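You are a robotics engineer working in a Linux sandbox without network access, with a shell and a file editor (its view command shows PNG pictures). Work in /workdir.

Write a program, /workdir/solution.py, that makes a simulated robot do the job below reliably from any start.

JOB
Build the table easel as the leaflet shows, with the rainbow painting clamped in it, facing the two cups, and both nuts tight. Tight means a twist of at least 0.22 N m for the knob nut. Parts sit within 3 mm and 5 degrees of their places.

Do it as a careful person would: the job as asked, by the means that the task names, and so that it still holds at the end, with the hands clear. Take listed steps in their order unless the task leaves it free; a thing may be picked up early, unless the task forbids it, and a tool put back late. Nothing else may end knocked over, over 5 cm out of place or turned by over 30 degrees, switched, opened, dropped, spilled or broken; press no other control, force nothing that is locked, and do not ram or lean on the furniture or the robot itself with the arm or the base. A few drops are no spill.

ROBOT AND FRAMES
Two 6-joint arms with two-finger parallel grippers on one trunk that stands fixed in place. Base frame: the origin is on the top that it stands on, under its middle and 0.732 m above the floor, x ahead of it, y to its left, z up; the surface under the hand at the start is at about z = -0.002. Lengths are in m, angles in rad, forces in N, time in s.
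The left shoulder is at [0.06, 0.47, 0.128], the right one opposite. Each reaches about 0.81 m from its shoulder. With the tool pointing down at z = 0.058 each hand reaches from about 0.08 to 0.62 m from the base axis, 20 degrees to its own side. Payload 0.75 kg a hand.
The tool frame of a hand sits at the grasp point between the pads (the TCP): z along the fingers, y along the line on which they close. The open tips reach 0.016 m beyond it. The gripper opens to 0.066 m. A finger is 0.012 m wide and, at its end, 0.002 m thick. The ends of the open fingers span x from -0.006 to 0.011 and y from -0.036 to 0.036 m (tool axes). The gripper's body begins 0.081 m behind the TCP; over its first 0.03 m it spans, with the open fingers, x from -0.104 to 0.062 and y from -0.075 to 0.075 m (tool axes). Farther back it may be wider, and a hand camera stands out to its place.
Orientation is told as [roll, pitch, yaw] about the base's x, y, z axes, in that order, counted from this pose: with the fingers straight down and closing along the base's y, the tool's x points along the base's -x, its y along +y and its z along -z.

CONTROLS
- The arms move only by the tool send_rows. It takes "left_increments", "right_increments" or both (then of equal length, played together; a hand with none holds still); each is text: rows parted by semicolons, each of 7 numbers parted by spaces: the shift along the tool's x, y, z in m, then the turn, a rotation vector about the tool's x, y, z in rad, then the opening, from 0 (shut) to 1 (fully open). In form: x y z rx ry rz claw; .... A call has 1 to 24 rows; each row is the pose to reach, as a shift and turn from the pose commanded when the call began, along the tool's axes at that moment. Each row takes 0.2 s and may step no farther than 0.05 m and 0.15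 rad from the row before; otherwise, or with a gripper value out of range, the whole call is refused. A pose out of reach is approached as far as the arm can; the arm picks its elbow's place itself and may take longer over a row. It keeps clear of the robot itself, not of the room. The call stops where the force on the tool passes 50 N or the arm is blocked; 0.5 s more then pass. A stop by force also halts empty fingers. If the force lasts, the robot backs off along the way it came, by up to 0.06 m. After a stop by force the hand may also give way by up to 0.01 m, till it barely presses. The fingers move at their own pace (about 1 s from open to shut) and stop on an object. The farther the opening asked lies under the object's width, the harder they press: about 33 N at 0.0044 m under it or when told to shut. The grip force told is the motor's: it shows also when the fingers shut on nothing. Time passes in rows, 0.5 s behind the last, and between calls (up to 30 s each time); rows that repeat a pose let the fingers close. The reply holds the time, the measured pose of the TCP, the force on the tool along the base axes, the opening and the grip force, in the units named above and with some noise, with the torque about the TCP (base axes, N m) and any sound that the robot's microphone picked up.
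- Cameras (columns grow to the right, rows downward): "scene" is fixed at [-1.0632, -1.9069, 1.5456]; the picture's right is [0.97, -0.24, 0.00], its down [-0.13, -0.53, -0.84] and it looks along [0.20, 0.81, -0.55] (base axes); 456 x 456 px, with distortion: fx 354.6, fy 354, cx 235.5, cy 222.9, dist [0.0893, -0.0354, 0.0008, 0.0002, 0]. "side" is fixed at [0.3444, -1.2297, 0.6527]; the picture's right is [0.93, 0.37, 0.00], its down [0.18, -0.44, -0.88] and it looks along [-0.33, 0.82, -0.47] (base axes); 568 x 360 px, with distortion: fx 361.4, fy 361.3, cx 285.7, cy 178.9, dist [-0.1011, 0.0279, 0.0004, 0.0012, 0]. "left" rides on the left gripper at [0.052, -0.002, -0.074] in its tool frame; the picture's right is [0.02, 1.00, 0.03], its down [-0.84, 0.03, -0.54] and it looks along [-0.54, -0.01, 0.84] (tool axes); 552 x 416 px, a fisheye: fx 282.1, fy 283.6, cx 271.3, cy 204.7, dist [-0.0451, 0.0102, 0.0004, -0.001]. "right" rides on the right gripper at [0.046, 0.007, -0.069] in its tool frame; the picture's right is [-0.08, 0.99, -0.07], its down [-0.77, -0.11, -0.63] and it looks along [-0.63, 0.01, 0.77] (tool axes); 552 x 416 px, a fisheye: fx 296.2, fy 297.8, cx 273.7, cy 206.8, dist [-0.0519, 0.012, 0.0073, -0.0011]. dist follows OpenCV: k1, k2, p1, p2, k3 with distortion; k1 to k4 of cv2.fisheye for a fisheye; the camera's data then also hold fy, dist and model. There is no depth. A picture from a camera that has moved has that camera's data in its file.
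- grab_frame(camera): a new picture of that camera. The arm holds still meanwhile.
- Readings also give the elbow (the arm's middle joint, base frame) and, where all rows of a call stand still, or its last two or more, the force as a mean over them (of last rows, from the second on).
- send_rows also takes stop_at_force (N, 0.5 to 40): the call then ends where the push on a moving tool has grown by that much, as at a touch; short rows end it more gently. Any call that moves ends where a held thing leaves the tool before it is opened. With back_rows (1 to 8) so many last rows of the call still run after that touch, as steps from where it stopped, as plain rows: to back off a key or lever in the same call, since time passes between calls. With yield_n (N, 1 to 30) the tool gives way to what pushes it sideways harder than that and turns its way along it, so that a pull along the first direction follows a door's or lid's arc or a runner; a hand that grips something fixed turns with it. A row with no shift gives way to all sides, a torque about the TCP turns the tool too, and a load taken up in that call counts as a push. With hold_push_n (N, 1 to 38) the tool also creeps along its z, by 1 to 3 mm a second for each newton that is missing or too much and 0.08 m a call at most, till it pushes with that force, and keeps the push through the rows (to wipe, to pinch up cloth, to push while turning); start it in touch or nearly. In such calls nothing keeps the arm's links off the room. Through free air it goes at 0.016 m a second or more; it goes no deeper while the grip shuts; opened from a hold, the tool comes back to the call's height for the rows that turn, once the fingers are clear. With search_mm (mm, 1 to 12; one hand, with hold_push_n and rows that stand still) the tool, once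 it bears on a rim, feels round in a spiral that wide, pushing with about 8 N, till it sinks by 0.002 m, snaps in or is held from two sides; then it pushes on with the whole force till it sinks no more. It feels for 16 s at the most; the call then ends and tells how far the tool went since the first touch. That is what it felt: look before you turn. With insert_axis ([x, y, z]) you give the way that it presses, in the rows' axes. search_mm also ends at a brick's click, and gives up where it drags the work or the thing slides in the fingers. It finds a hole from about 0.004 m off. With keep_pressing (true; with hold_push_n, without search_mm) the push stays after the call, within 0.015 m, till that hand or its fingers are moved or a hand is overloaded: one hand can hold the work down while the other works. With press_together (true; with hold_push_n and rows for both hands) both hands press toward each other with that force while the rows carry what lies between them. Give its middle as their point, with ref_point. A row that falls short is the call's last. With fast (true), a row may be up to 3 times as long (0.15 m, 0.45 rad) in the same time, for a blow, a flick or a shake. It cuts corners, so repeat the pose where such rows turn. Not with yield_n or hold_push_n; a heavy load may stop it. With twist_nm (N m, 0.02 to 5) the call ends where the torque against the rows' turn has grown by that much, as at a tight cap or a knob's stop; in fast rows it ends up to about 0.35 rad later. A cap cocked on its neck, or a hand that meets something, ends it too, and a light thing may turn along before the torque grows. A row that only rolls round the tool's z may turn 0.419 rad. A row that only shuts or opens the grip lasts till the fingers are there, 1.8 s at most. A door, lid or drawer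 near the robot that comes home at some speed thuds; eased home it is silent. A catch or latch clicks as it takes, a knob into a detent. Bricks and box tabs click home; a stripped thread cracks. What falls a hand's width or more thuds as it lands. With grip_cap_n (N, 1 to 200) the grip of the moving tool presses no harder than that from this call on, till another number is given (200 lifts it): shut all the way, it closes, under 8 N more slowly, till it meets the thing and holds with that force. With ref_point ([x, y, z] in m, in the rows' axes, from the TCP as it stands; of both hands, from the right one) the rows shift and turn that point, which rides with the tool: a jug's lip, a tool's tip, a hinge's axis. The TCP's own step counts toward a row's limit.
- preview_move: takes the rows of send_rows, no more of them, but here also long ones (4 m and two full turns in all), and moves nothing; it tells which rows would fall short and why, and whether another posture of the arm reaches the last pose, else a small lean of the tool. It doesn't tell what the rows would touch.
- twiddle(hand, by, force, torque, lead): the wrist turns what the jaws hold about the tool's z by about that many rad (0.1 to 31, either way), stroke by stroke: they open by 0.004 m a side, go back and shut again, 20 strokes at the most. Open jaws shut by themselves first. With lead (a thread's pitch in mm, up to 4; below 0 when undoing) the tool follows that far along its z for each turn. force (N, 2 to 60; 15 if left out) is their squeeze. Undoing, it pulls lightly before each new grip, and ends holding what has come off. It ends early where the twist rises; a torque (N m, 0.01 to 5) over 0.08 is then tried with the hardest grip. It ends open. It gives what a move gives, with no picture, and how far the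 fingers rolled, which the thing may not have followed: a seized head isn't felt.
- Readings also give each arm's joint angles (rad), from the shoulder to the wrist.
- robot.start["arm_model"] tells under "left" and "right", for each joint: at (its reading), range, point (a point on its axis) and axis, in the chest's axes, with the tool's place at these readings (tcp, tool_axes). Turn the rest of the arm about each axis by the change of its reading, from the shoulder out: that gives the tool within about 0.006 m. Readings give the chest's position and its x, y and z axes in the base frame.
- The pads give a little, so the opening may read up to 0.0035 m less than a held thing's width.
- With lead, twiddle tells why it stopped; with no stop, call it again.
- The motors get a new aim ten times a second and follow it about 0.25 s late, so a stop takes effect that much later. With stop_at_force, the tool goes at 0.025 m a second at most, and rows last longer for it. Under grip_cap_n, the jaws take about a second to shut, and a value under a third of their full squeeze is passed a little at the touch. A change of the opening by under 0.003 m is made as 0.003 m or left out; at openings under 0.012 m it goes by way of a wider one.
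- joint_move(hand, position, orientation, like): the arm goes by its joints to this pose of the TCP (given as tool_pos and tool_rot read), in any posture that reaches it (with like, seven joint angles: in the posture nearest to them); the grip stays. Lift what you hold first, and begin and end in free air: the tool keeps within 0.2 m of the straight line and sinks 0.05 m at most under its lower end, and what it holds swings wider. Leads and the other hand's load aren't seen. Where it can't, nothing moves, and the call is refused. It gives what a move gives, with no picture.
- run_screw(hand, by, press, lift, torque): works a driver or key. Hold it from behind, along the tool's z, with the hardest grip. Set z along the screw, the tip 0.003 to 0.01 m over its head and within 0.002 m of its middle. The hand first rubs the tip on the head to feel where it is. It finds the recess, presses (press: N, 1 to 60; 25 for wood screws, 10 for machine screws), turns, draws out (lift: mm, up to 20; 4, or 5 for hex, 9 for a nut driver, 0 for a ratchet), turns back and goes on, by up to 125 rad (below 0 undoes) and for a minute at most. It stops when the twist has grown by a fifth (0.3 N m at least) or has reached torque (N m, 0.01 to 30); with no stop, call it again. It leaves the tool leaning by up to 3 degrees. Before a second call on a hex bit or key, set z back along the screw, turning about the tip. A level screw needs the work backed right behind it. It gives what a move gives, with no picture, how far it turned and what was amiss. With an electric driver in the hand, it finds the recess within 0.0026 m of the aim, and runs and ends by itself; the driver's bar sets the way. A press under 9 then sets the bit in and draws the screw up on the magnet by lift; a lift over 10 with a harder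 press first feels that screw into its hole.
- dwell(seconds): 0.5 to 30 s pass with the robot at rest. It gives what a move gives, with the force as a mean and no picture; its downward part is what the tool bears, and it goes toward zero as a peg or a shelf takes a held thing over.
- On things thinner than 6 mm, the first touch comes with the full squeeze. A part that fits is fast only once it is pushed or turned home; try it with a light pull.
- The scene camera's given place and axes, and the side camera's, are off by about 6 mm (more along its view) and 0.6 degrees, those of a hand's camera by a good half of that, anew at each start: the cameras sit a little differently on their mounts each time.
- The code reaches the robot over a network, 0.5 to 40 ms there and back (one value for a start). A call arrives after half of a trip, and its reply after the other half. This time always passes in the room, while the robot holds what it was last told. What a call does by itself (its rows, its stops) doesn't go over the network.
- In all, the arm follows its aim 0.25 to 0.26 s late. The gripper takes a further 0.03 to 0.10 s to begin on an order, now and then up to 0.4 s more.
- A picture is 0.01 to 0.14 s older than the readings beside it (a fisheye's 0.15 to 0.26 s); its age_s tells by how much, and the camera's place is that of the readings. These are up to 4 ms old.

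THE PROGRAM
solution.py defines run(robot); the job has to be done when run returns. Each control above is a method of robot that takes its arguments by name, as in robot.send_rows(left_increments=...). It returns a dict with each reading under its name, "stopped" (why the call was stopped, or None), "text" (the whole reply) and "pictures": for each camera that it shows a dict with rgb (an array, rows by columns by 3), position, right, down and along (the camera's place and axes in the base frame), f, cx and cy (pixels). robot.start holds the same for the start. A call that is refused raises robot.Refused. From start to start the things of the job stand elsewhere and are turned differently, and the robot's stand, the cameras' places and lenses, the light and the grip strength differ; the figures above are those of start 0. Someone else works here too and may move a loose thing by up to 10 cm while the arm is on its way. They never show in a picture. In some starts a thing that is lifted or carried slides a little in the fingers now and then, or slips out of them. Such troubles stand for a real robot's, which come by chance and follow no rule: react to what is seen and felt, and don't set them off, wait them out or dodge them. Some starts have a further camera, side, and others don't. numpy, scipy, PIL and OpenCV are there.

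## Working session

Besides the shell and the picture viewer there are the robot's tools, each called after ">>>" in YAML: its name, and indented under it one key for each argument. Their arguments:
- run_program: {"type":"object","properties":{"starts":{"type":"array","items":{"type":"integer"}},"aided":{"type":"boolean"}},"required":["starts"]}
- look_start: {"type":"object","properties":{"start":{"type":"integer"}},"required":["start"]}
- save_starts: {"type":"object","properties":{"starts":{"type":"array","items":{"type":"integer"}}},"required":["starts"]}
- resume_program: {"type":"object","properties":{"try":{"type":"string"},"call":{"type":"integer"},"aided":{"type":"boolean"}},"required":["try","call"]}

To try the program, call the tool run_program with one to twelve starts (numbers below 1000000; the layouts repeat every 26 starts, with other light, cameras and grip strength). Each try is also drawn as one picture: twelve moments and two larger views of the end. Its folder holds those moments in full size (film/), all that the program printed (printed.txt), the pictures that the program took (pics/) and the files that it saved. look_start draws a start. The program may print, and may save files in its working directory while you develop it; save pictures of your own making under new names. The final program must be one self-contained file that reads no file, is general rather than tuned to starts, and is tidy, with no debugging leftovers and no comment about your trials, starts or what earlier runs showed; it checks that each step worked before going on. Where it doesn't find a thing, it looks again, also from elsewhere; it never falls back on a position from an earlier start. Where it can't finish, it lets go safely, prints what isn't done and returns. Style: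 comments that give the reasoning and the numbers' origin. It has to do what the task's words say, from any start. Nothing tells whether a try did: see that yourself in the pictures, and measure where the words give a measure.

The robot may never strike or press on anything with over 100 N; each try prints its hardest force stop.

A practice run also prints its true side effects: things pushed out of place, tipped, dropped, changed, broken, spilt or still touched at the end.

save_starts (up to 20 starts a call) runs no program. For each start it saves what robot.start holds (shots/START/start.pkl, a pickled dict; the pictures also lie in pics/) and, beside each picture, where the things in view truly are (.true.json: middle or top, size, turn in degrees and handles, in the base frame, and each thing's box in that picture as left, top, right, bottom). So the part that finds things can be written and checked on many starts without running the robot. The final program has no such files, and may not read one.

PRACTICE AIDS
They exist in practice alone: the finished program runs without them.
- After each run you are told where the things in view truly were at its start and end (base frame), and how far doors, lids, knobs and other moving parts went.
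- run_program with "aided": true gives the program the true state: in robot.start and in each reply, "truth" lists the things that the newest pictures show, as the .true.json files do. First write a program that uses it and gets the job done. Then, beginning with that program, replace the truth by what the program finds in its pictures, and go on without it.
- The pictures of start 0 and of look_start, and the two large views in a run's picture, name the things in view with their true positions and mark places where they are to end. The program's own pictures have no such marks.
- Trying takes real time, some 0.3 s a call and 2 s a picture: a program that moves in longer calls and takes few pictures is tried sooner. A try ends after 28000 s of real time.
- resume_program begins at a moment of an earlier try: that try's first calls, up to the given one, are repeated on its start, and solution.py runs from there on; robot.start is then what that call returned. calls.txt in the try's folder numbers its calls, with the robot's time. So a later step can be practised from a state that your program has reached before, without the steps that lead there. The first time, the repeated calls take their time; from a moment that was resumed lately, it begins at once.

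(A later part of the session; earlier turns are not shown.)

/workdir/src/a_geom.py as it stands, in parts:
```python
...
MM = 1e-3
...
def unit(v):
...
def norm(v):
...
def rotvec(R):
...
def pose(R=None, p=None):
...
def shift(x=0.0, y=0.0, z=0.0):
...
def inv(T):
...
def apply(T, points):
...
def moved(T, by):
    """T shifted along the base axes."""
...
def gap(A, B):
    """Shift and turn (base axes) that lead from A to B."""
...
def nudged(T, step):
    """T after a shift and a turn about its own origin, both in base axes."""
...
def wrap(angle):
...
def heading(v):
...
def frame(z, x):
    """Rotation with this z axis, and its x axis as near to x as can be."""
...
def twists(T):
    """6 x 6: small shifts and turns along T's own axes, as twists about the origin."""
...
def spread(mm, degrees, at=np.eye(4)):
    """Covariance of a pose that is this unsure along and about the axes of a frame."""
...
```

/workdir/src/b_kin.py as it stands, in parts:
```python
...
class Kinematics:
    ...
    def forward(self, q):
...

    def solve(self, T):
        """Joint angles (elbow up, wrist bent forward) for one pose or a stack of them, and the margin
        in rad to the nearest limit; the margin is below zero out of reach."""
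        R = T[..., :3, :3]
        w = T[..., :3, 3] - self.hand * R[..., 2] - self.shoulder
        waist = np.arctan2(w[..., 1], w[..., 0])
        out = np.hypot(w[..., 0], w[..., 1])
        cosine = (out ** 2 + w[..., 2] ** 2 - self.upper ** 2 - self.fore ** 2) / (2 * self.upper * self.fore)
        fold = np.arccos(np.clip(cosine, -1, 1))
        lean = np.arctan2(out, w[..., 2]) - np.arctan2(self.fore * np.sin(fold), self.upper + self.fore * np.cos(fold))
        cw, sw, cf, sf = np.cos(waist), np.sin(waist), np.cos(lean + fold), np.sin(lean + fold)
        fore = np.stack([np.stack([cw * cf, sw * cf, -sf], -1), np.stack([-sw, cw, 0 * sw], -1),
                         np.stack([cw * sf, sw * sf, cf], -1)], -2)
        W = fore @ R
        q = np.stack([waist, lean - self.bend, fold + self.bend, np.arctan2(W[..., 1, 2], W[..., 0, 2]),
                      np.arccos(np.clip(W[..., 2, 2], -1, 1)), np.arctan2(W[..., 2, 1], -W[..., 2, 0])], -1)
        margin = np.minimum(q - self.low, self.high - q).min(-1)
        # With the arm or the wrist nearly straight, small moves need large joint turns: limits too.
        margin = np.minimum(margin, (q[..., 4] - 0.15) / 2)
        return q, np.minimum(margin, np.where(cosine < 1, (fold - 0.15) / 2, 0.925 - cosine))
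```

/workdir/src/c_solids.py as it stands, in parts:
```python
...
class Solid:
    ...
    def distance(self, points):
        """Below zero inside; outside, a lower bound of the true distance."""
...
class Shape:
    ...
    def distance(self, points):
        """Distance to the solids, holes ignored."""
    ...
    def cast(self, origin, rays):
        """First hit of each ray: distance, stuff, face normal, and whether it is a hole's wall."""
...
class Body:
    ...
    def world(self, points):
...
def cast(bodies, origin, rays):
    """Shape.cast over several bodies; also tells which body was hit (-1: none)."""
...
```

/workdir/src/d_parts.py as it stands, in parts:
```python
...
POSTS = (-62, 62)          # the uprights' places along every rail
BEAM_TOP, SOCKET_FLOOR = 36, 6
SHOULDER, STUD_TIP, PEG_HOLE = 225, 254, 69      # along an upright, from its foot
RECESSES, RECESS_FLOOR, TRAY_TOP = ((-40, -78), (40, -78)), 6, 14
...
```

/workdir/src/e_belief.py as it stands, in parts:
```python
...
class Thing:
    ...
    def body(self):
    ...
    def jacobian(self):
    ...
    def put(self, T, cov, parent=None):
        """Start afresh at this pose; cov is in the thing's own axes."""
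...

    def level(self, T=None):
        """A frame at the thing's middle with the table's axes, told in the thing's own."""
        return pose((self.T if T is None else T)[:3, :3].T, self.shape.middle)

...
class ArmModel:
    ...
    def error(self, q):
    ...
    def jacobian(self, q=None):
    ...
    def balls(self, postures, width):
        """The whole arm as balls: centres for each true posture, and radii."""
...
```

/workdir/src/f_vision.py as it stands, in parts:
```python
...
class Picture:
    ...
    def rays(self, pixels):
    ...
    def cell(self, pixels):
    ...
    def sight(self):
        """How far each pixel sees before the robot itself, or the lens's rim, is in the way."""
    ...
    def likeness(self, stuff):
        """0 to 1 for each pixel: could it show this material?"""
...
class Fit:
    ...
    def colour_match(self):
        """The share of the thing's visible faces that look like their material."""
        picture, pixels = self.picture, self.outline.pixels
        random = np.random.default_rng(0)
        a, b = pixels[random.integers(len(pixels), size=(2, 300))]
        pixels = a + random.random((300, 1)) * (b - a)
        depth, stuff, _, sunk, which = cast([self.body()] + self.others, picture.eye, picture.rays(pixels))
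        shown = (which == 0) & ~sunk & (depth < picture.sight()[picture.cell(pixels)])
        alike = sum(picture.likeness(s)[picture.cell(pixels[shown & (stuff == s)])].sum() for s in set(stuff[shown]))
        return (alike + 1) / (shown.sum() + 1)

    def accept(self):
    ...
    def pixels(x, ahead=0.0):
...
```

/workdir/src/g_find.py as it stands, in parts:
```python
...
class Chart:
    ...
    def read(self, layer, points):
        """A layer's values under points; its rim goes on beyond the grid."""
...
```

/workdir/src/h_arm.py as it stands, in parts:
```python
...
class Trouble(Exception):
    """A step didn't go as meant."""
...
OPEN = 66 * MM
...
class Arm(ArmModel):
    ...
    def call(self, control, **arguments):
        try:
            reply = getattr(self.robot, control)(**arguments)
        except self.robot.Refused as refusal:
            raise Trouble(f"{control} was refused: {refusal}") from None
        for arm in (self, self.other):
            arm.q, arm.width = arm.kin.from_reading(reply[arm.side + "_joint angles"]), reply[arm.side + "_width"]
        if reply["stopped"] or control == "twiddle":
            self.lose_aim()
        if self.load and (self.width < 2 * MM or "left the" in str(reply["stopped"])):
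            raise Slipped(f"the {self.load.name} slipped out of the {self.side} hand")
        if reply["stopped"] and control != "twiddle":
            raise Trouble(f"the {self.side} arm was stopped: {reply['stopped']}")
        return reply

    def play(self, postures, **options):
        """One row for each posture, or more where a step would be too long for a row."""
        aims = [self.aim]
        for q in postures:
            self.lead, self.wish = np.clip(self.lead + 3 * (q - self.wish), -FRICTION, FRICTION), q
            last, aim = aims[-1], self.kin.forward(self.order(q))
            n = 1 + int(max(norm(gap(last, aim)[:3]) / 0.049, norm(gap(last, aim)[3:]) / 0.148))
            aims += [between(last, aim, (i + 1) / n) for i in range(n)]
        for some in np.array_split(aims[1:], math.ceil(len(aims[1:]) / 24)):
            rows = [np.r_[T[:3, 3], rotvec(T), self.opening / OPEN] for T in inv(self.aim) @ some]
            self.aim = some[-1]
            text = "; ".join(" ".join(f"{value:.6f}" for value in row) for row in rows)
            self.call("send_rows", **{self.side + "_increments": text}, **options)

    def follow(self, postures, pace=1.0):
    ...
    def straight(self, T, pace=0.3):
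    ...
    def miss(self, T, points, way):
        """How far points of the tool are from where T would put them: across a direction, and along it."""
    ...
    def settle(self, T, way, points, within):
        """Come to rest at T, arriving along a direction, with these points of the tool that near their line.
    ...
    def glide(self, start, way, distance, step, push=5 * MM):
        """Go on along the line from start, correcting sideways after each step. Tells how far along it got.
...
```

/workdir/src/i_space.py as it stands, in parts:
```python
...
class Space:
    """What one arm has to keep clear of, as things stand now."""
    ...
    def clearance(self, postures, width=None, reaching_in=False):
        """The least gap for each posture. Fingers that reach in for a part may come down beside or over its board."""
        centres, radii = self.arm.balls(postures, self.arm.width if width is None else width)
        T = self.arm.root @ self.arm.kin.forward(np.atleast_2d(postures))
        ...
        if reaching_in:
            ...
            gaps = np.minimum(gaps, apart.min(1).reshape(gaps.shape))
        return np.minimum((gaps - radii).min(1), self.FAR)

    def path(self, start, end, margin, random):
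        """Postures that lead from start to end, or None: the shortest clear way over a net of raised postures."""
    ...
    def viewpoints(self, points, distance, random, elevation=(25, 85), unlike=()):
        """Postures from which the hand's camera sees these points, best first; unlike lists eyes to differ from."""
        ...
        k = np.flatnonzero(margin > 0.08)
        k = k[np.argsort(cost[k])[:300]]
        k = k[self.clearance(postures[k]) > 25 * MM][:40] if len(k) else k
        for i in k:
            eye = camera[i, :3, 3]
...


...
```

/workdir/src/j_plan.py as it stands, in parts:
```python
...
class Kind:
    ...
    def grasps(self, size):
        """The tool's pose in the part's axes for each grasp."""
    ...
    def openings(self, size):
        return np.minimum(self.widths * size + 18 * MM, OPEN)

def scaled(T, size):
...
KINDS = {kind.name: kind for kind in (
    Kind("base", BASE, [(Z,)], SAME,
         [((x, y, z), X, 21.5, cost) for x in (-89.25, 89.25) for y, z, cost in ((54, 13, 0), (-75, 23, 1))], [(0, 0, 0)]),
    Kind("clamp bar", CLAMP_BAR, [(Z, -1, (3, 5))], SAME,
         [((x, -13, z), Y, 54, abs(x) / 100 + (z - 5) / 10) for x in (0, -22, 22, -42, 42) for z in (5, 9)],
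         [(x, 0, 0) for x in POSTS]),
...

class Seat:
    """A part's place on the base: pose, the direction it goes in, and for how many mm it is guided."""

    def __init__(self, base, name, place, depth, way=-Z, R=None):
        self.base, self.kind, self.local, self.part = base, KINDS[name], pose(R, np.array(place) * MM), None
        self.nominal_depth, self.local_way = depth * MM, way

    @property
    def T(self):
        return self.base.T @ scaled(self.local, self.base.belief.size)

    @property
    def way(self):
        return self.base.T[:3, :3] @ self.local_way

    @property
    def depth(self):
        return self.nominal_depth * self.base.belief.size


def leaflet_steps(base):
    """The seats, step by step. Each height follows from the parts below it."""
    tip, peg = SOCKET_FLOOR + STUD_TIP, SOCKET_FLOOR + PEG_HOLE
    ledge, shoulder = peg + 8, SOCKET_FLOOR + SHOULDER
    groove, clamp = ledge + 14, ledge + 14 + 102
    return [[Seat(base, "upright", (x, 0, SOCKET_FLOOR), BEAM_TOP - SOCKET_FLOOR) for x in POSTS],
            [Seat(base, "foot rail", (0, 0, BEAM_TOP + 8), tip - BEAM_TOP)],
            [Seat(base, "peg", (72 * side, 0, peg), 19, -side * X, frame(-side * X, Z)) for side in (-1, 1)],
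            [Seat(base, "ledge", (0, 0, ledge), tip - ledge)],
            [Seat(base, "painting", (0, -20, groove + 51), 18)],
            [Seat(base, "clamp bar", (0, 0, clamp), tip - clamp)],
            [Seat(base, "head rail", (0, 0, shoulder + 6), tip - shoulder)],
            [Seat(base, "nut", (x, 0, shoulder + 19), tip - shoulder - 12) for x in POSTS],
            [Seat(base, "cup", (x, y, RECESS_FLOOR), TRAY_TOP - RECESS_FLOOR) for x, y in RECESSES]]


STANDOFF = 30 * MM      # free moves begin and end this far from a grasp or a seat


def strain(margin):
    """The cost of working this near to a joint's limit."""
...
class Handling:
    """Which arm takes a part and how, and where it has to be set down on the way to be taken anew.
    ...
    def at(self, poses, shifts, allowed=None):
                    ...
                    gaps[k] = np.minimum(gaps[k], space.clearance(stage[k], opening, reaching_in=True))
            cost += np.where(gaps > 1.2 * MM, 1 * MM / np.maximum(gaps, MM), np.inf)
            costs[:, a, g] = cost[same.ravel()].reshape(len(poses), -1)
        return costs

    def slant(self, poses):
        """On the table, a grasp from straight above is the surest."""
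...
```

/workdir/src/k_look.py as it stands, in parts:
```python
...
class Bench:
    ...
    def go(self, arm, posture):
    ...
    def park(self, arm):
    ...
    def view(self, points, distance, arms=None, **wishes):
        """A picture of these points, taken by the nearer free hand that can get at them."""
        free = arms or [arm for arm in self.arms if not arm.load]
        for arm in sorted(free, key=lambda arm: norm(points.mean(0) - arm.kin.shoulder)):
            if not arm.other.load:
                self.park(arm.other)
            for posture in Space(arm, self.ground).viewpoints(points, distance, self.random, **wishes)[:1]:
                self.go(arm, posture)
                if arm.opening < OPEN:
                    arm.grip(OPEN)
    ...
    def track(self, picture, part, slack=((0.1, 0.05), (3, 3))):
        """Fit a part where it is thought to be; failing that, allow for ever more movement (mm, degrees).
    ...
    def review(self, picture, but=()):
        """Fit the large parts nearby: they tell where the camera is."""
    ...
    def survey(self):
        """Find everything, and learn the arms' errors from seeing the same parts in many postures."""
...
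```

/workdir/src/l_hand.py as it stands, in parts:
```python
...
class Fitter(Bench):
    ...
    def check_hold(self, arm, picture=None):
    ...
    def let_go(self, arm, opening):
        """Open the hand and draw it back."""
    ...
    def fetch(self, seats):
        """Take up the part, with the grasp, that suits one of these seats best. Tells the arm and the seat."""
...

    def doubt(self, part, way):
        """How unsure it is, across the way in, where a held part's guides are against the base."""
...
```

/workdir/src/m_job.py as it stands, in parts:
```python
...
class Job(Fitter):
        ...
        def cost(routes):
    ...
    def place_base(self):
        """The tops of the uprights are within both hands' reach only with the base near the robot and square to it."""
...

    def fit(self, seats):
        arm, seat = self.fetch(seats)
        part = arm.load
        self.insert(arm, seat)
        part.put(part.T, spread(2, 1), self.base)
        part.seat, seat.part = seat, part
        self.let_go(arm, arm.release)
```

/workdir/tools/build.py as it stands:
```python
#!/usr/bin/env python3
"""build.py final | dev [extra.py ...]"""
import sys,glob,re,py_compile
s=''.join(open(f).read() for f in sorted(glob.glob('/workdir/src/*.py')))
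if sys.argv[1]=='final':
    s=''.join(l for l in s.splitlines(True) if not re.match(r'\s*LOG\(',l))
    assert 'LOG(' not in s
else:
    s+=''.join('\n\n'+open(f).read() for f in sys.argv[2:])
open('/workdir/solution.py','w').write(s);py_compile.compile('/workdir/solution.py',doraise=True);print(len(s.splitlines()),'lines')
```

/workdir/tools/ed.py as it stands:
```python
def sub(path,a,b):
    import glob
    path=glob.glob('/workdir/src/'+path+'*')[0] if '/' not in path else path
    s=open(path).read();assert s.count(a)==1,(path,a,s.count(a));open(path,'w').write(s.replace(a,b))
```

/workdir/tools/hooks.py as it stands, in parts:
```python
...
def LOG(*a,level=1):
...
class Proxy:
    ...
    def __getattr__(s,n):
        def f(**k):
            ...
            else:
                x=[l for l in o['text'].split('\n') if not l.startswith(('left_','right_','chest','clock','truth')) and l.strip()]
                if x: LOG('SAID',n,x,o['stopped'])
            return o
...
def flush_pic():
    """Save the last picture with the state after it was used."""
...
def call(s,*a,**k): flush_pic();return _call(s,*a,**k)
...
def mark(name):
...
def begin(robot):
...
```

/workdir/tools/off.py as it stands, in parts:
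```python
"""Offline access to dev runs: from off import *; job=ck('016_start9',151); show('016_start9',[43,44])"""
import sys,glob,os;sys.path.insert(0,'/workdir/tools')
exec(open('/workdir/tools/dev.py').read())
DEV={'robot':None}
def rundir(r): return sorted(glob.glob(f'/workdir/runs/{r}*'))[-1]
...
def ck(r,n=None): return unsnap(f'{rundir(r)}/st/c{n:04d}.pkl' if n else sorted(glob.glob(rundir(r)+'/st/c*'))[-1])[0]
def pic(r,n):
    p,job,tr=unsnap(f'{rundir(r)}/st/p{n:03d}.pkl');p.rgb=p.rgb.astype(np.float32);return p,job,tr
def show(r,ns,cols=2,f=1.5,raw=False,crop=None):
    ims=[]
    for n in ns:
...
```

```bash
cd /workdir
cat > tmp/e.py <<'EOF'
import sys;sys.path.insert(0,'/workdir/tools')
from ed import sub
sub('b_','''    def solve(self, T):''','''    def elbow_room(self, T):
        """Below zero where the robot may refuse to bring the hand this near to its own foot (mapped with preview_move)."""
        return np.linalg.norm(T[..., :3, 3] - 0.08 * T[..., :3, 2] - self.shoulder + 0.09 * Z, axis=-1) - 0.215

    def solve(self, T):''')
sub('h_','''        if reply["stopped"] or control == "twiddle":''','''        if reply["stopped"] or control == "twiddle" or "out of reach" in reply["text"]:''')
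sub('h_','''            rows = [np.r_[T[:3, 3], rotvec(T), self.opening / OPEN] for T in inv(self.aim) @ some]
            self.aim = some[-1]
            text = "; ".join(" ".join(f"{value:.6f}" for value in row) for row in rows)
            self.call("send_rows", **{self.side + "_increments": text}, **options)
''','''            rows, self.aim = self.rows(some, self.opening), some[-1]
            self.call("send_rows", **rows, **options)

    def rows(self, aims, opening):
        rows = [np.r_[T[:3, 3], rotvec(T), opening / OPEN] for T in inv(self.aim) @ aims]
        return {self.side + "_increments": "; ".join(" ".join(f"{value:.6f}" for value in row) for row in rows)}

    def allowed(self, q, opening):
        """Will the robot let the hand come here, with 4 mm to spare toward its own foot?"""
        T = self.kin.forward(q - self.error(q))
        if not -0.06 < self.kin.elbow_room(T) < 0:
            return self.kin.elbow_room(T) >= 0
        way = list(self.kin.forward(np.linspace(self.q, q, 5)[1:-1]))
        way += [T, moved(T, 4 * MM * unit(self.kin.shoulder * [1, 1, 0] - T[:3, 3]))]
        return "fall short" not in self.robot.preview_move(**self.rows(way, opening))["text"]
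''')
sub('i_','''        return np.minimum((gaps - radii).min(1), self.FAR)
''','''        gaps = np.minimum((gaps - radii).min(1), self.FAR)
        return gaps if reaching_in else np.minimum(gaps, 20 * MM + self.arm.kin.elbow_room(T) / 4)
''')
sub('j_','''            cost += np.where(gaps > 1.2 * MM, 1 * MM / np.maximum(gaps, MM), np.inf)
''','''            cost += np.where(gaps > 1.2 * MM, 1 * MM / np.maximum(gaps, MM), np.inf)
            lack = -space.arm.kin.elbow_room(tools[0])
            for k in np.flatnonzero(np.isfinite(cost) & (lack > 0)):
                cost[k] += lack[k] / (20 * MM) if space.arm.allowed(postures[0, k], opening) else np.inf
''')
s=open('src/j_plan.py').read()
a=s.index('class Seat:');b=s.index('STANDOFF = ')
s=s[:a]+'''class Seat:
    """A part's place on the base, in mm. It goes in along way for depth mm, and has to be well aimed for the
    first narrows of them. hosts are the seats of the parts that its guides meet; without any, that is the base.
    """

    def __init__(self, base, name, place, depth, narrows, hosts=(), way=-Z, R=None):
        self.base, self.kind, self.local, self.part = base, KINDS[name], pose(R, np.array(place) * MM), None
        self.lengths, self.hosts, self.local_way = np.array([depth, narrows]) * MM, hosts, way

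    @property
    def T(self):
        return self.base.T @ scaled(self.local, self.base.belief.size)

    @property
    def way(self):
        return self.base.T[:3, :3] @ self.local_way

    @property
    def depth(self):
        return self.lengths[0] * self.base.belief.size

    @property
    def narrows(self):
        return self.lengths[1] * self.base.belief.size

    def guides(self, T):
        return apply(T, self.kind.guides * self.base.belief.size)

    def before(self, distance):
        """The part's pose this far short of home, given that its hosts stand loosely and may lean."""
        T = moved(self.T, -distance * self.way)
        if not self.hosts:
            return T
        ideal = self.guides(T)
        real = np.array([apply(host.part.T @ inv(host.T), point) for host, point in zip(self.hosts, ideal)])
        skew = wrap(heading(real[-1] - real[0]) - heading(ideal[-1] - ideal[0]))
        return nudged(T, np.r_[(real - ideal).mean(0), skew * Z])


def leaflet_steps(base):
    """The seats, step by step. Each height follows from the parts below it."""
    tip, peg, shoulder = SOCKET_FLOOR + np.array([STUD_TIP, PEG_HOLE, SHOULDER])
    ledge = peg + 8
    groove, clamp, over = ledge + 14, ledge + 14 + 102, tip - shoulder + 10
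    uprights = [Seat(base, "upright", (x, 0, SOCKET_FLOOR), BEAM_TOP - SOCKET_FLOOR, 8) for x in POSTS]
    shelf = [Seat(base, "ledge", (0, 0, ledge), tip - ledge, over, uprights)]
    return [uprights,
            [Seat(base, "foot rail", (0, 0, BEAM_TOP + 8), tip - BEAM_TOP, over, uprights)],
            [Seat(base, "peg", (72 * side, 0, peg), 19, 6, [upright], -side * X, frame(-side * X, Z))
             for side, upright in zip((-1, 1), uprights)],
            shelf,
            [Seat(base, "painting", (0, -20, groove + 51), 18, 14, shelf * 2)],
            [Seat(base, "clamp bar", (0, 0, clamp), tip - clamp, over, uprights)],
            [Seat(base, "head rail", (0, 0, shoulder + 6), tip - shoulder, 8, uprights)],
            [Seat(base, "nut", (x, 0, shoulder + 19), tip - shoulder - 12, 3, [upright]) for x, upright in zip(POSTS, uprights)],
            [Seat(base, "cup", (x, y, RECESS_FLOOR), TRAY_TOP - RECESS_FLOOR, 4) for x, y in RECESSES]]


'''+s[b:]
open('src/j_plan.py','w').write(s)

s=open('src/l_hand.py').read()
a=s.index('    def doubt(self')
s=s[:a]+'''    def doubt(self, part, seat):
        """How unsure it is, across the way in, where a held part's guides are against what they are to meet."""
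        across, doubts = np.eye(3) - np.outer(seat.way, seat.way), []
        for point, host in zip(seat.guides(seat.before(seat.depth)), [host.part for host in seat.hosts] or [self.base]):
            A = across @ twists(shift(*-point))[:3] @ (part.jacobian() - host.jacobian())
            doubts.append(math.sqrt(np.trace(A @ self.belief.cov @ A.T)))
        return max(doubts)

    def watch(self, arm, seat, eyes):
        """Have the other hand look at the held part and its seat together: then the arms' errors drop out."""
        mouth = seat.guides(seat.before(seat.depth))
        points = (mouth[:, None] + 14 * MM * np.vstack([np.eye(3), -np.eye(3)])).reshape(-1, 3)
        picture = self.view(points, 0.11 + norm(mouth[-1] - mouth[0]) / 3, elevation=(5, 70), unlike=eyes[-2:])
        eyes.append(picture.eye)
        self.check_hold(arm, picture)

    def insert(self, arm, seat):
        """Bring the held part into its seat, and keep hold of it. Tells how far short of home it stopped."""
        part, space = arm.load, Space(arm, self.ground, but=[arm.load], other_arm=False)
        stages = np.array([seat.before(back) for back in np.linspace(0, seat.depth + STANDOFF, 6)])
        postures, margin = arm.postures(stages[:, None] @ part.kind.alike @ inv(part.value))
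        gaps = np.min([space.clearance(stage, arm.release, reaching_in=True) for stage in postures], 0)
        costs = strain(margin.min(0) + 0.03) + np.where(gaps > 0, 1 * MM / (abs(gaps) + 0.2 * MM), np.inf)
        if not np.isfinite(costs.min()):
            raise Trouble(f"as it is held now, the {part.name} can't be put in")
        part.relabel(inv(part.kind.alike[costs.argmin()]))
        self.go(arm, postures[-1, costs.argmin()])

        def tool(back):
            return seat.before(back) @ inv(part.value)

        eyes, run_up = [], 5 * MM
        for attempt in range(5):
            self.check_hold(arm)
            for look in range(5):
                guides = seat.guides(part.value)
                across, along = arm.miss(tool(seat.depth + run_up), guides, seat.way)
                LOG("insert miss", round(across * 1e3, 1), round(along * 1e3, 1), "doubt", round(self.doubt(part, seat) * 1e3, 2))
                if across > 0.7 * MM or along > 3 * MM:
                    arm.settle(tool(seat.depth + run_up), seat.way, guides, (0.5 if look else 1.5) * MM)
                if look and across < 3 * MM and self.doubt(part, seat) < (0.4 + 0.15 * look) * MM:
                    break
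                self.watch(arm, seat, eyes)
            start = tool(seat.depth + run_up)
            gone = arm.glide(start, seat.way, run_up + seat.narrows, 3 * MM, push=4 * MM) - run_up
            LOG("entered", round(gone * 1e3, 1), "of", round(seat.narrows * 1e3, 1))
            if gone > seat.narrows - 1 * MM:
                break
            arm.straight(start, 0.1)
        else:
            raise Trouble(f"the {part.name} doesn't go in")
        short = -arm.glide(tool(0), seat.way, 1 * MM, 8 * MM)
        LOG("short", round(short * 1e3, 1))
        return short
'''
open('src/l_hand.py','w').write(s)
sub('e_','''    def level(self, T=None):''','''    def relabel(self, same):
        """Count the thing's axes anew, after a turn that leaves it the same."""
        cov, J = self.belief.cov, twists(inv(same))
        cov[self.index] = J @ cov[self.index]
        cov[:, self.index] = cov[:, self.index] @ J.T
        self.value = self.value @ same

    def level(self, T=None):''')
sub('tools/hooks.py',"x=[l for l in o['text'].split('\\n') if not","x=[l for l in o['text'].split('\\n') if 'joints allow' not in l and not")
EOF
python3 tmp/e.py && cat > exp/j1.py <<'EOF'
def run(robot):
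    job=begin(robot)
    try:
        if not job.base.known:
            job.survey();mark('surveyed');LOG([p.name for p in job.parts if not p.known],level=0)
        job.place_base()
        for seats in job.steps:
            while [s for s in seats if not s.part]:
                mark(seats[0].kind.name);job.fit([s for s in seats if not s.part])
        mark('end')
    except Exception: LOG(traceback.format_exc()[-500:],level=0)
    flush_pic()
EOF
python3 tools/build.py dev tools/hooks.py exp/j1.py
```

```text
2154 lines
```

```bash
cd /workdir && cat > tmp/e.py <<'EOF'
s=open('src/m_job.py').read()
a=s.index('    def fit(self')
s=s[:a]+'''    def fit(self, seats):
        arm, seat = self.fetch(seats)
        part = arm.load
        self.insert(arm, seat)
        part.put(seat.before(0), spread(0.5, 0.5), self.base)
        part.seat, seat.part = seat, part
        self.let_go(arm, arm.release)
        picture = self.view(part.body.world(part.shape.sparse), 0.1 + part.shape.radius, elevation=(10, 70))
        self.review(picture, but=[part])
        quality = self.track(picture, part)
        LOG("SEATED", part.name, quality, gap(seat.T, part.T) * 1e3, level=0)
'''
open('src/m_job.py','w').write(s)
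EOF
python3 tmp/e.py; python3 tools/build.py dev tools/hooks.py exp/j1.py
```

```text
2158 lines
```

>>> run_program:
  starts: [9,4]
  aided: true

```text
start 9: the program ran to its end; ended at 164 s after 80 calls; force stops 0; side effects: none; picture: runs/018_start9/film.png
truly, at the start (base frame, m): easel base middle [0.289, 0.021, 0.012], turned 108.0 degrees; upright middle [0.324, 0.325, 0.019], turned -36.0 degrees; upright middle [0.359, 0.308, 0.019], turned 49.0 degrees; ledge peg middle [0.197, -0.338, 0.009], turned -135.0 degrees; ledge peg middle [0.153, -0.273, 0.009], turned -31.0 degrees; foot rail middle [0.245, 0.292, 0.001], turned -88.0 degrees; ledge middle [0.305, -0.208, 0.01], turned -84.0 degrees; rainbow painting middle [0.446, 0.331, 0.053], turned 97.0 degrees; clamp bar middle [0.455, -0.233, 0.007], turned -99.0 degrees; head rail middle [0.485, -0.417, -0.001], turned -42.0 degrees; steel cup middle [0.339, -0.351, 0.009], turned -36.0 degrees; steel cup middle [0.322, -0.551, 0.009], turned -60.0 degrees; knob nut middle [0.059, 0.313, 0.0], turned -24.0 degrees; knob nut middle [0.08, 0.213, 0.0], turned 28.0 degrees; leaflet middle [0.615, -0.01, 0.132], turned -85.0 degrees; top block middle [0.333, -0.614, 0.003], turned -74.0 degrees
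truly, at the end (base frame, m): easel base middle [0.25, -0.001, 0.012], turned 90.0 degrees; upright middle [0.324, 0.325, 0.019], turned -36.0 degrees; upright middle [0.359, 0.308, 0.019], turned 49.0 degrees; ledge peg middle [0.197, -0.338, 0.009], turned -135.0 degrees; ledge peg middle [0.153, -0.273, 0.009], turned -31.0 degrees; foot rail middle [0.245, 0.292, 0.001], turned -88.0 degrees; ledge middle [0.305, -0.208, 0.01], turned -84.0 degrees; rainbow painting middle [0.446, 0.331, 0.053], turned 97.0 degrees; clamp bar middle [0.455, -0.233, 0.007], turned -99.0 degrees; head rail middle [0.485, -0.417, -0.001], turned -42.0 degrees; steel cup middle [0.339, -0.351, 0.009], turned -36.0 degrees; steel cup middle [0.322, -0.551, 0.009], turned -60.0 degrees; knob nut middle [0.059, 0.313, 0.0], turned -24.0 degrees; knob nut middle [0.08, 0.213, 0.0], turned 28.0 degrees; upright board middle [0.345, 0.323, 0.001], turned -82.0 degrees; slotted block middle [0.446, 0.331, 0.003], turned -83.0 degrees
[]

                             ~~~~~~~^^^^^^^^^^^^^^^^^^^^^^^^^^^^^^^^^^
  File "solution.py", line 2080, in fit
    arm, seat = self.fetch(seats)
                ~~~~~~~~~~^^^^^^^
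  File "solution.py", line 1923, in fetch
    self.shift_part(handling, poses, by_table)
    ~~~~~~~~~~~~~~~^^^^^^^^^^^^^^^^^^^^^^^^^^^
  File "solution.py", line 1935, in shift_part
    raise Trouble(f"the {handling.part.name} can't be taken where it lies")
<run_path>.Trouble: the upright can't be taken where it lies

start 4: the program ran to its end; ended at 250 s after 120 calls; force stops 0; side effects: ea post0 is still touched; picture: runs/018_start4/film.png
truly, at the start (base frame, m): easel base middle [0.373, 0.023, 0.015], turned -90.0 degrees; upright middle [0.274, 0.32, 0.024], turned 9.0 degrees; upright middle [0.341, 0.333, 0.024], turned 21.0 degrees; ledge peg middle [0.151, 0.37, 0.012], turned -39.0 degrees; ledge peg middle [0.098, 0.305, 0.012], turned 140.0 degrees; foot rail middle [0.084, -0.159, 0.005], turned -153.0 degrees; ledge middle [0.342, -0.207, 0.013], turned -94.0 degrees; rainbow painting middle [0.525, 0.28, 0.058], turned 106.0 degrees; clamp bar middle [0.423, -0.198, 0.01], turned -88.0 degrees; head rail middle [0.294, -0.392, 0.003], turned -169.0 degrees; steel cup middle [0.493, -0.345, 0.012], turned 36.0 degrees; steel cup middle [0.174, -0.269, 0.012], turned 176.0 degrees; knob nut middle [0.108, -0.004, 0.004], turned -44.0 degrees; knob nut middle [0.227, 0.034, 0.004], turned -20.0 degrees; clamp rest middle [0.454, -0.203, 0.002], turned -81.0 degrees; leaflet middle [0.599, -0.035, 0.126], turned -84.0 degrees
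truly, at the end (base frame, m): easel base middle [0.245, 0.01, 0.015], turned -90.0 degrees; upright middle [0.266, -0.058, 0.173], turned -91.0 degrees; upright middle [0.341, 0.333, 0.024], turned 25.0 degrees; ledge peg middle [0.151, 0.37, 0.012], turned -39.0 degrees; ledge peg middle [0.098, 0.305, 0.012], turned 140.0 degrees; foot rail middle [0.084, -0.159, 0.005], turned -153.0 degrees; ledge middle [0.342, -0.207, 0.013], turned -94.0 degrees; rainbow painting middle [0.525, 0.28, 0.058], turned 106.0 degrees; clamp bar middle [0.423, -0.198, 0.01], turned -88.0 degrees; head rail middle [0.294, -0.392, 0.003], turned -169.0 degrees; steel cup middle [0.493, -0.345, 0.012], turned 36.0 degrees; steel cup middle [0.174, -0.269, 0.012], turned 176.0 degrees; knob nut middle [0.108, -0.004, 0.004], turned -44.0 degrees; knob nut middle [0.536, 0.496, 0.004], turned -130.0 degrees; top block middle [0.278, -0.604, 0.006], turned -93.0 degrees; clamp rest middle [0.454, -0.203, 0.002], turned -81.0 degrees
['peg']
ile "solution.py", line 2082, in fit
    self.insert(arm, seat)
    ~~~~~~~~~~~^^^^^^^^^^^
  File "solution.py", line 1979, in insert
    self.watch(arm, seat, eyes)
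    ~~~~~~~~~~^^^^^^^^^^^^^^^^^
  File "solution.py", line 1949, in watch
    picture = self.view(points, 0.11 + norm(mouth[-1] - mouth[0]) / 3, elevation=(5, 70), unlike=eyes[-2:])
  File "solution.py", line 1732, in view
    raise Trouble("no hand finds a place to look from")
<run_path>.Trouble: no hand finds a place to look from
```

```bash
cd /workdir && export OMP_NUM_THREADS=1 OPENBLAS_NUM_THREADS=1; cat > tools/lg <<'EOF'
#!/bin/bash
# lg RUN from_call [to_call] [level]
d=$(ls -d /workdir/runs/$1* | tail -1)
awk -F'|' -v a=${2:-0} -v b=${3:-99999} -v l=${4:-1} '{n=$2+0} ($1+0<=l && n>=a && n<=b && $1 ~ /^[0-9]$/) {print substr($0,3,230)}' $d/log.txt
EOF
chmod +x tools/lg; tools/lg 018_start9 78 80 2 | grep -v "SAID"; tools/lg 018_start4 58 | grep -v "PIC"; python3 tools/off.py 018_start9 30 "f=2"
```

```text
  80 PIC 30 left
  80   fit upright 0.1 221 0.94 1.4
  80   fit foot rail 0.1 54 0.85 1.9
  80   fit painting 0.1 192 0.84 1.5
  80   fit upright 0.1 275 0.65 1.0
  80   fit upright 3 275 0.63 0.7
  80 upright cand 0.35 [366. 252.  24.] -89 0.33
  80 upright cand 0.34 [371. 249.  12.] -89 0.32
  80 upright cand 0.34 [364. 349.  24.] 92 0.56
  80 upright cand 0.33 [369. 349.  12.] 92 0.51
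  80 upright cand 0.33 [364. 304.  24.] -89 0.7
  80 upright cand 0.33 [334. 249.  24.] -86 0.38
  80 upright cand 0.32 [366. 264.  24.] 92 0.32
  80 upright cand 0.32 [369. 277.  12.] 90 0.33
  80 upright cand 0.32 [336. 254.  12.] -86 0.19
  80 upright cand 0.32 [326. 367.  12.] 95 0.0
  80 upright cand 0.32 [329. 359.  12.] -86 0.0
  80 fetch upright direct inf by table inf here inf finish 0.11389393645070656
  80 
  60 MARK surveyed real 122 cpu 40 clock 128.9
  60 ['peg']
  60 route [ 0.4   0.02 -1.58] [ 0.37  0.02 -1.58  0.37  0.02 -1.59  0.26  0.01 -1.58] [1.48] [ 0.    0.    0.    0.    0.    0.    0.    0.    0.   19.34  0.    0.    0.  ]
  63 take left nut [0.  0.  2.5] [ 0. -0. -1.] [ 0.87 -0.5   0.  ]
  68 settle 1 0.3 0.4
  74 gone 17.9 width 0.031
  81 settle 1 0.9 0.5
  86 route [ 0.4   0.02 -1.58] [ 0.36  0.03 -1.6   0.3   0.02 -1.6   0.26  0.   -1.61] [0.49] [0. 0. 0. 0. 0. 0. 0. 0. 0. 0. 0. 0. 0.]
  86 take left base [-89.25  54.    13.  ] [ 0. -0. -1.] [ 0.  1. -0.]
  92 settle 2 1.0 0.7
  97 gone 18.2 width 0.023
 103 MARK upright real 198 cpu 54 clock 221.2
 105 fetch upright direct 0.38880975644007026 by table 4.151915087693133 here 0.19419030244761926 finish 0.11464768114680307
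 105 take left upright [  0.   0. 115.] [-1.  0.  0.] [-0.  0. -1.]
 110 settle 2 0.3 0.6
 115 gone 18.0 width 0.0137
 119 insert miss 0.9 27.0 doubt 1.87
 120 settle 1 1.5 1.9
 120 ile "solution.py", line 2082, in fit
```

View /workdir/tmp/a.png

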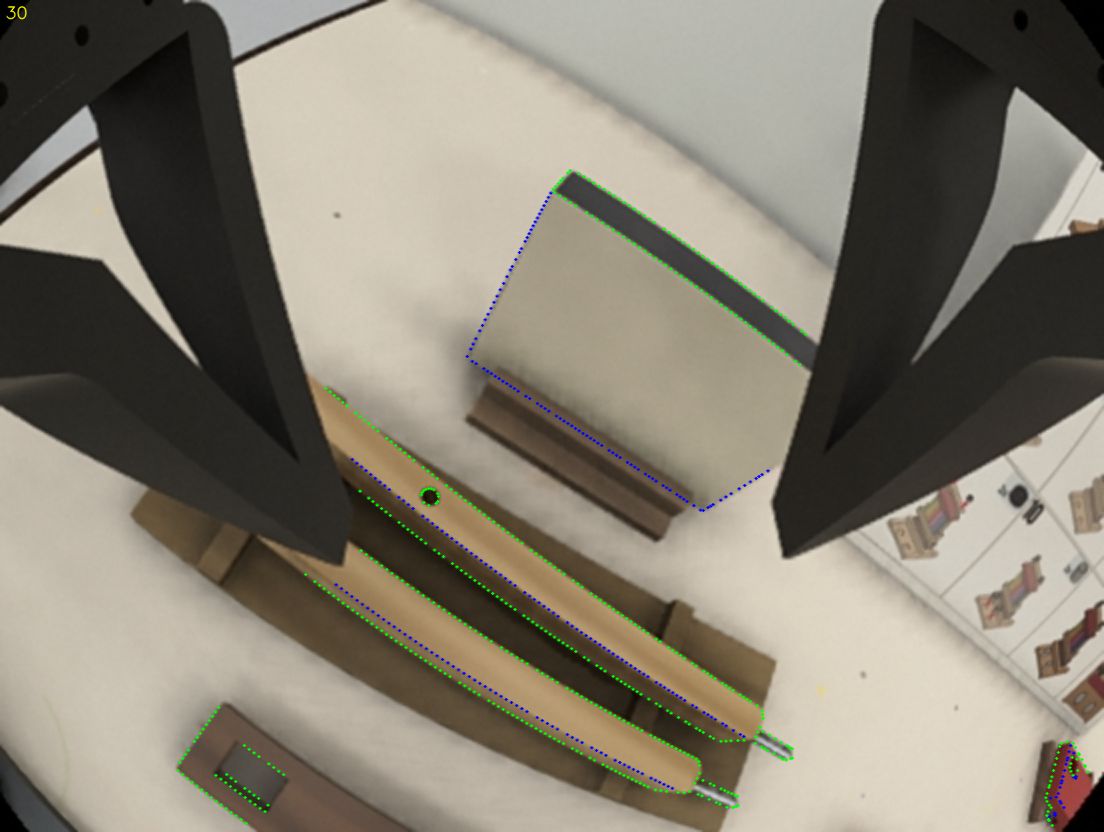

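```bash
cd /workdir && export OMP_NUM_THREADS=1 OPENBLAS_NUM_THREADS=1; python3 - <<'EOF'
import sys;sys.path.insert(0,'/workdir/tools')
from ed import sub
sub('tools/off.py',"DEV={'robot':None}","""class Fake:
    Refused=Exception
    def preview_move(s,**k): return {'text':''}
DEV={'robot':Fake()}""")
sub('tools/off.py',"p.rgb=p.rgb.astype(np.float32);return p,job,tr","""p.rgb=p.rgb.astype(np.float32)
    if glob.glob(rundir(r)+'/st/c*'): job.ground=ck(r).ground
    return p,job,tr""")
EOF
python3 - <<'EOF'
import sys;sys.path.insert(0,'/workdir/tools')
from off import *
p,job,tr=pic('018_start9',30)
part=min([x for x in job.parts if x.name=='upright'],key=lambda x:abs(x.T[1,3]));print(part.T)
h=Handling(part,job.arms,job.ground);sp=h.spaces[0];arm=job.arms[0]
for g in range(len(h.grasps)):
    T=part.T@h.grasps[g]
    if T[2,2]<-.95:
        q,m=arm.postures(T);c,r=arm.balls(q,h.openings[g])
        print(part.kind.pads[g][:3,3],h.holding[0,g],round(m,2),sp.clearance(q,h.openings[g],True)*1e3,[(t.name,round((t.body.distance(c[0])-r).min()*1e3,1)) for t in job.parts if (t.body.distance(c[0])-r).min()<.008])
ps=sorted(glob.glob(rundir('018_start4')+'/st/p*'));p,job,tr=pic('018_start4',len(ps))
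arm=job.arms[1];print(job.arms[0].T)
seat=job.steps[0][1];print(seat.T)
mouth=seat.guides(seat.before(seat.depth));points = (mouth[:, None] + 14 * MM * np.vstack([np.eye(3), -np.eye(3)])).reshape(-1, 3)
for d in(.11,.13,.15,.18): print(d,len(Space(arm,job.ground).viewpoints(points,d,job.random,(5,70))))
EOF
```

```text
[[-0.   -1.    0.02  0.36]
 [-0.01 -0.02 -1.    0.44]
 [ 1.   -0.   -0.01  0.03]
 [ 0.    0.    0.    1.  ]]
[0.  0.  0.1] 0.3 0.46 [0.07] [('upright', np.float64(0.1)), ('painting', np.float64(3.8))]
[0.  0.  0.1] 0.3 0.37 [-0.27] [('upright', np.float64(1.5)), ('painting', np.float64(2.7))]
[0.  0.  0.1] 0.3 0.32 [-5.5] [('upright', np.float64(-0.1)), ('painting', np.float64(-2.5))]
[0.  0.  0.1] 0.3 0.46 [-1.] [('upright', np.float64(-1.0)), ('painting', np.float64(3.9))]
[0.  0.  0.1] 0.3 0.37 [0.29] [('upright', np.float64(1.4)), ('painting', np.float64(3.3))]
[0.  0.  0.1] 0.3 0.33 [-3.98] [('upright', np.float64(0.6)), ('painting', np.float64(-1.0))]
[0.   0.   0.12] 0.0 0.47 [-0.35] [('upright', np.float64(-0.4)), ('painting', np.float64(5.1))]
[0.   0.   0.12] 0.0 0.37 [0.79] [('upright', np.float64(1.1)), ('painting', np.float64(3.8))]
[0.   0.   0.12] 0.0 0.32 [-4.22] [('upright', np.float64(-0.6)), ('painting', np.float64(-1.2))]
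[0.   0.   0.12] 0.0 0.47 [-1.48] [('upright', np.float64(-1.5)), ('painting', np.float64(5.3))]
[0.   0.   0.12] 0.0 0.38 [1.01] [('upright', np.float64(1.0)), ('painting', np.float64(4.4))]
[0.   0.   0.12] 0.0 0.32 [-2.78] [('upright', np.float64(0.1)), ('painting', np.float64(0.2))]
[0.   0.   0.14] 0.4 0.48 [-0.88] [('upright', np.float64(-0.9)), ('painting', np.float64(6.9))]
[0.   0.   0.14] 0.4 0.38 [0.7] [('upright', np.float64(0.7)), ('painting', np.float64(5.3))]
[0.   0.   0.14] 0.4 0.32 [-2.49] [('upright', np.float64(-1.2)), ('painting', np.float64(0.5))]
[0.   0.   0.14] 0.4 0.48 [-2.1] [('upright', np.float64(-2.1)), ('painting', np.float64(7.0))]
[0.   0.   0.14] 0.4 0.38 [0.59] [('upright', np.float64(0.6)), ('painting', np.float64(5.9))]
[0.   0.   0.14] 0.4 0.32 [-1.12] [('upright', np.float64(-0.4)), ('painting', np.float64(1.9))]
[0.   0.   0.16] 0.9 0.5 [-1.44] [('upright', np.float64(-1.4))]
[0.   0.   0.16] 0.9 0.39 [0.23] [('upright', np.float64(0.2)), ('painting', np.float64(7.2))]
[0.   0.   0.16] 0.9 0.31 [-2.02] [('upright', np.float64(-2.0)), ('painting', np.float64(2.7))]
[0.   0.   0.16] 0.9 0.5 [-2.78] [('upright', np.float64(-2.8))]
[0.   0.   0.16] 0.9 0.39 [0.14] [('upright', np.float64(0.1)), ('painting', np.float64(7.8))]
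[0.   0.   0.16] 0.9 0.32 [-1.07] [('upright', np.float64(-1.1)), ('painting', np.float64(4.0))]
[[ 0.    1.   -0.02  0.27]
 [-0.   -0.02 -1.   -0.05]
 [-1.    0.    0.    0.19]
 [ 0.    0.    0.    1.  ]]
[[-0.01  1.    0.    0.27]
 [-1.   -0.01 -0.   -0.06]
 [-0.   -0.    1.    0.01]
 [ 0.    0.    0.    1.  ]]
0.11 0
0.13 3
0.15 34
0.18 40
```

```bash
cd /workdir && cat > tmp/e.py <<'EOF'
import sys;sys.path.insert(0,'/workdir/tools')
from ed import sub
sub('j_','self.widths * size + 18 * MM','self.widths * size + 12 * MM')
sub('f_','''        depth, stuff, _, sunk, which = cast([self.body()] + self.others, picture.eye, picture.rays(pixels))
        shown = (which == 0) & ~sunk & (depth < picture.sight()[picture.cell(pixels)])
        alike = sum(picture.likeness(s)[picture.cell(pixels[shown & (stuff == s)])].sum() for s in set(stuff[shown]))
        return (alike + 1) / (shown.sum() + 1)
''','''        depth, stuff, normal, sunk, which = cast([self.body()] + self.others, picture.eye, picture.rays(pixels))
        shown = (which == 0) & ~sunk & (depth < picture.sight()[picture.cell(pixels)])
        weight = shown * np.maximum(normal[:, 2], 0.25)      # side faces may lie in deep shade
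        alike = sum(picture.likeness(s)[picture.cell(pixels)] @ (weight * (stuff == s)) for s in set(stuff[shown]))
        return (alike + 0.5) / (weight.sum() + 0.5)
''')
sub('k_','''        for arm in sorted(free, key=lambda arm: norm(points.mean(0) - arm.kin.shoulder)):
            if not arm.other.load:
                self.park(arm.other)
            for posture in Space(arm, self.ground).viewpoints(points, distance, self.random, **wishes)[:1]:
                self.go(arm, posture)
''','''        for farther, arm in itertools.product((1, 1.3, 1.7), sorted(free, key=lambda a: norm(points.mean(0) - a.kin.shoulder))):
            space = Space(arm, self.ground, other_arm=bool(arm.other.load))
            for posture in space.viewpoints(points, farther * distance, self.random, **wishes)[:1]:
                if not arm.other.load:
                    self.park(arm.other)
                self.go(arm, posture)
''')
sub('i_','''        k = k[np.argsort(cost[k])[:300]]
        k = k[self.clearance(postures[k]) > 25 * MM][:40] if len(k) else k
''','''        k = k[np.argsort(cost[k])[:500]]
        k = k[self.clearance(postures[k], OPEN) > 20 * MM][:40] if len(k) else k
''')
EOF
python3 tmp/e.py; python3 tools/build.py dev tools/hooks.py exp/j1.py
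```

```text
2160 lines
```

>>> run_program:
  starts: [9,4]
  aided: true

```text
start 9: the program ran to its end; ended at 533 s after 362 calls; force stops 1, the hardest at 59 N; side effects: ea board is still touched; picture: runs/019_start9/film.png
truly, at the start (base frame, m): easel base middle [0.289, 0.021, 0.012], turned 108.0 degrees; upright middle [0.324, 0.325, 0.019], turned -36.0 degrees; upright middle [0.359, 0.308, 0.019], turned 49.0 degrees; ledge peg middle [0.197, -0.338, 0.009], turned -135.0 degrees; ledge peg middle [0.153, -0.273, 0.009], turned -31.0 degrees; foot rail middle [0.245, 0.292, 0.001], turned -88.0 degrees; ledge middle [0.305, -0.208, 0.01], turned -84.0 degrees; rainbow painting middle [0.446, 0.331, 0.053], turned 97.0 degrees; clamp bar middle [0.455, -0.233, 0.007], turned -99.0 degrees; head rail middle [0.485, -0.417, -0.001], turned -42.0 degrees; steel cup middle [0.339, -0.351, 0.009], turned -36.0 degrees; steel cup middle [0.322, -0.551, 0.009], turned -60.0 degrees; knob nut middle [0.059, 0.313, 0.0], turned -24.0 degrees; knob nut middle [0.08, 0.213, 0.0], turned 28.0 degrees; leaflet middle [0.615, -0.01, 0.132], turned -85.0 degrees; top block middle [0.333, -0.614, 0.003], turned -74.0 degrees
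truly, at the end (base frame, m): easel base middle [0.253, 0.008, 0.012], turned 94.0 degrees; upright middle [0.227, 0.069, 0.128], turned -86.0 degrees; upright middle [0.236, -0.056, 0.128], turned -86.0 degrees; ledge peg middle [0.055, -0.019, 0.061], turned -87.0 degrees; ledge peg middle [0.133, -0.01, 0.062], turned -79.0 degrees; foot rail middle [0.232, 0.007, 0.038], turned 94.0 degrees; ledge middle [0.305, -0.208, 0.01], turned -84.0 degrees; rainbow painting middle [0.446, 0.331, 0.053], turned 97.0 degrees; clamp bar middle [0.455, -0.233, 0.007], turned -99.0 degrees; head rail middle [0.485, -0.417, -0.001], turned -42.0 degrees; steel cup middle [0.339, -0.351, 0.009], turned -36.0 degrees; steel cup middle [0.322, -0.551, 0.009], turned -60.0 degrees; knob nut middle [0.059, 0.313, 0.0], turned -24.0 degrees; knob nut middle [0.08, 0.213, 0.0], turned 28.0 degrees; peg board middle [0.134, -0.01, 0.051], turned 6.0 degrees; corner block middle [0.315, 0.687, 0.01], turned -75.0 degrees
[]
SEATED upright 0.8940937734393373 [-0.04 -0.02  0.23 -0.1   2.25 -3.08]
SEATED upright 0.9375571717865755 [-0.11 -0.11  0.33 -0.92  2.24  8.94]
SEATED foot rail 0.8132257913387121 [-1.27  0.08 -0.48 -6.92 -1.28  2.53]
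^^^^^^^^^^^^^^^^^
  File "solution.py", line 2136, in call
    def call(s,*a,**k): flush_pic();return _call(s,*a,**k)
                                           ~~~~~^^^^^^^^^^
  File "solution.py", line 1229, in call
    raise Trouble(f"the {self.side} arm was stopped: {reply['stopped']}")
<run_path>.Trouble: the right arm was stopped: stopped in row 6 (right hand): the force on the tool passed its limit at 59 N (the readings are from after the stop); the commanded pose is now the measured one

start 4: the program ran to its end; ended at 329 s after 165 calls; force stops 0; side effects: none; picture: runs/019_start4/film.png
truly, at the start (base frame, m): easel base middle [0.373, 0.023, 0.015], turned -90.0 degrees; upright middle [0.274, 0.32, 0.024], turned 9.0 degrees; upright middle [0.341, 0.333, 0.024], turned 21.0 degrees; ledge peg middle [0.151, 0.37, 0.012], turned -39.0 degrees; ledge peg middle [0.098, 0.305, 0.012], turned 140.0 degrees; foot rail middle [0.084, -0.159, 0.005], turned -153.0 degrees; ledge middle [0.342, -0.207, 0.013], turned -94.0 degrees; rainbow painting middle [0.525, 0.28, 0.058], turned 106.0 degrees; clamp bar middle [0.423, -0.198, 0.01], turned -88.0 degrees; head rail middle [0.294, -0.392, 0.003], turned -169.0 degrees; steel cup middle [0.493, -0.345, 0.012], turned 36.0 degrees; steel cup middle [0.174, -0.269, 0.012], turned 176.0 degrees; knob nut middle [0.108, -0.004, 0.004], turned -44.0 degrees; knob nut middle [0.227, 0.034, 0.004], turned -20.0 degrees; clamp rest middle [0.454, -0.203, 0.002], turned -81.0 degrees; leaflet middle [0.599, -0.035, 0.126], turned -84.0 degrees
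truly, at the end (base frame, m): easel base middle [0.241, 0.013, 0.015], turned -90.0 degrees; upright middle [0.263, -0.053, 0.136], turned -90.0 degrees; upright middle [0.377, 0.352, 0.011], turned -123.0 degrees; ledge peg middle [0.151, 0.37, 0.012], turned -39.0 degrees; ledge peg middle [0.098, 0.305, 0.012], turned 140.0 degrees; foot rail middle [0.084, -0.159, 0.005], turned -153.0 degrees; ledge middle [0.342, -0.207, 0.013], turned -94.0 degrees; rainbow painting middle [0.526, 0.28, 0.058], turned 106.0 degrees; clamp bar middle [0.423, -0.198, 0.01], turned -88.0 degrees; head rail middle [0.294, -0.392, 0.003], turned -169.0 degrees; steel cup middle [0.493, -0.345, 0.012], turned 36.0 degrees; steel cup middle [0.174, -0.269, 0.012], turned 176.0 degrees; knob nut middle [0.108, -0.004, 0.004], turned -44.0 degrees; knob nut middle [0.536, 0.496, 0.004], turned -129.0 degrees; upright board middle [0.312, 0.342, 0.005], turned -85.0 degrees; slotted block middle [0.528, 0.28, 0.007], turned -75.0 degrees
['peg']
SEATED upright 0.8145875143350516 [-0.07 -0.25  0.59  1.21  3.63  1.8 ]
~~~^^^^^^^^^^^^^^^^^^^^^^^
  File "solution.py", line 1242, in play
    self.call("send_rows", **rows, **options)
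    ~~~~~~~~~^^^^^^^^^^^^^^^^^^^^^^^^^^^^^^^^
  File "solution.py", line 2136, in call
    def call(s,*a,**k): flush_pic();return _call(s,*a,**k)
                                           ~~~~~^^^^^^^^^^
  File "solution.py", line 1227, in call
    raise Slipped(f"the {self.load.name} slipped out of the {self.side} hand")
<run_path>.Slipped: the upright slipped out of the left hand
```

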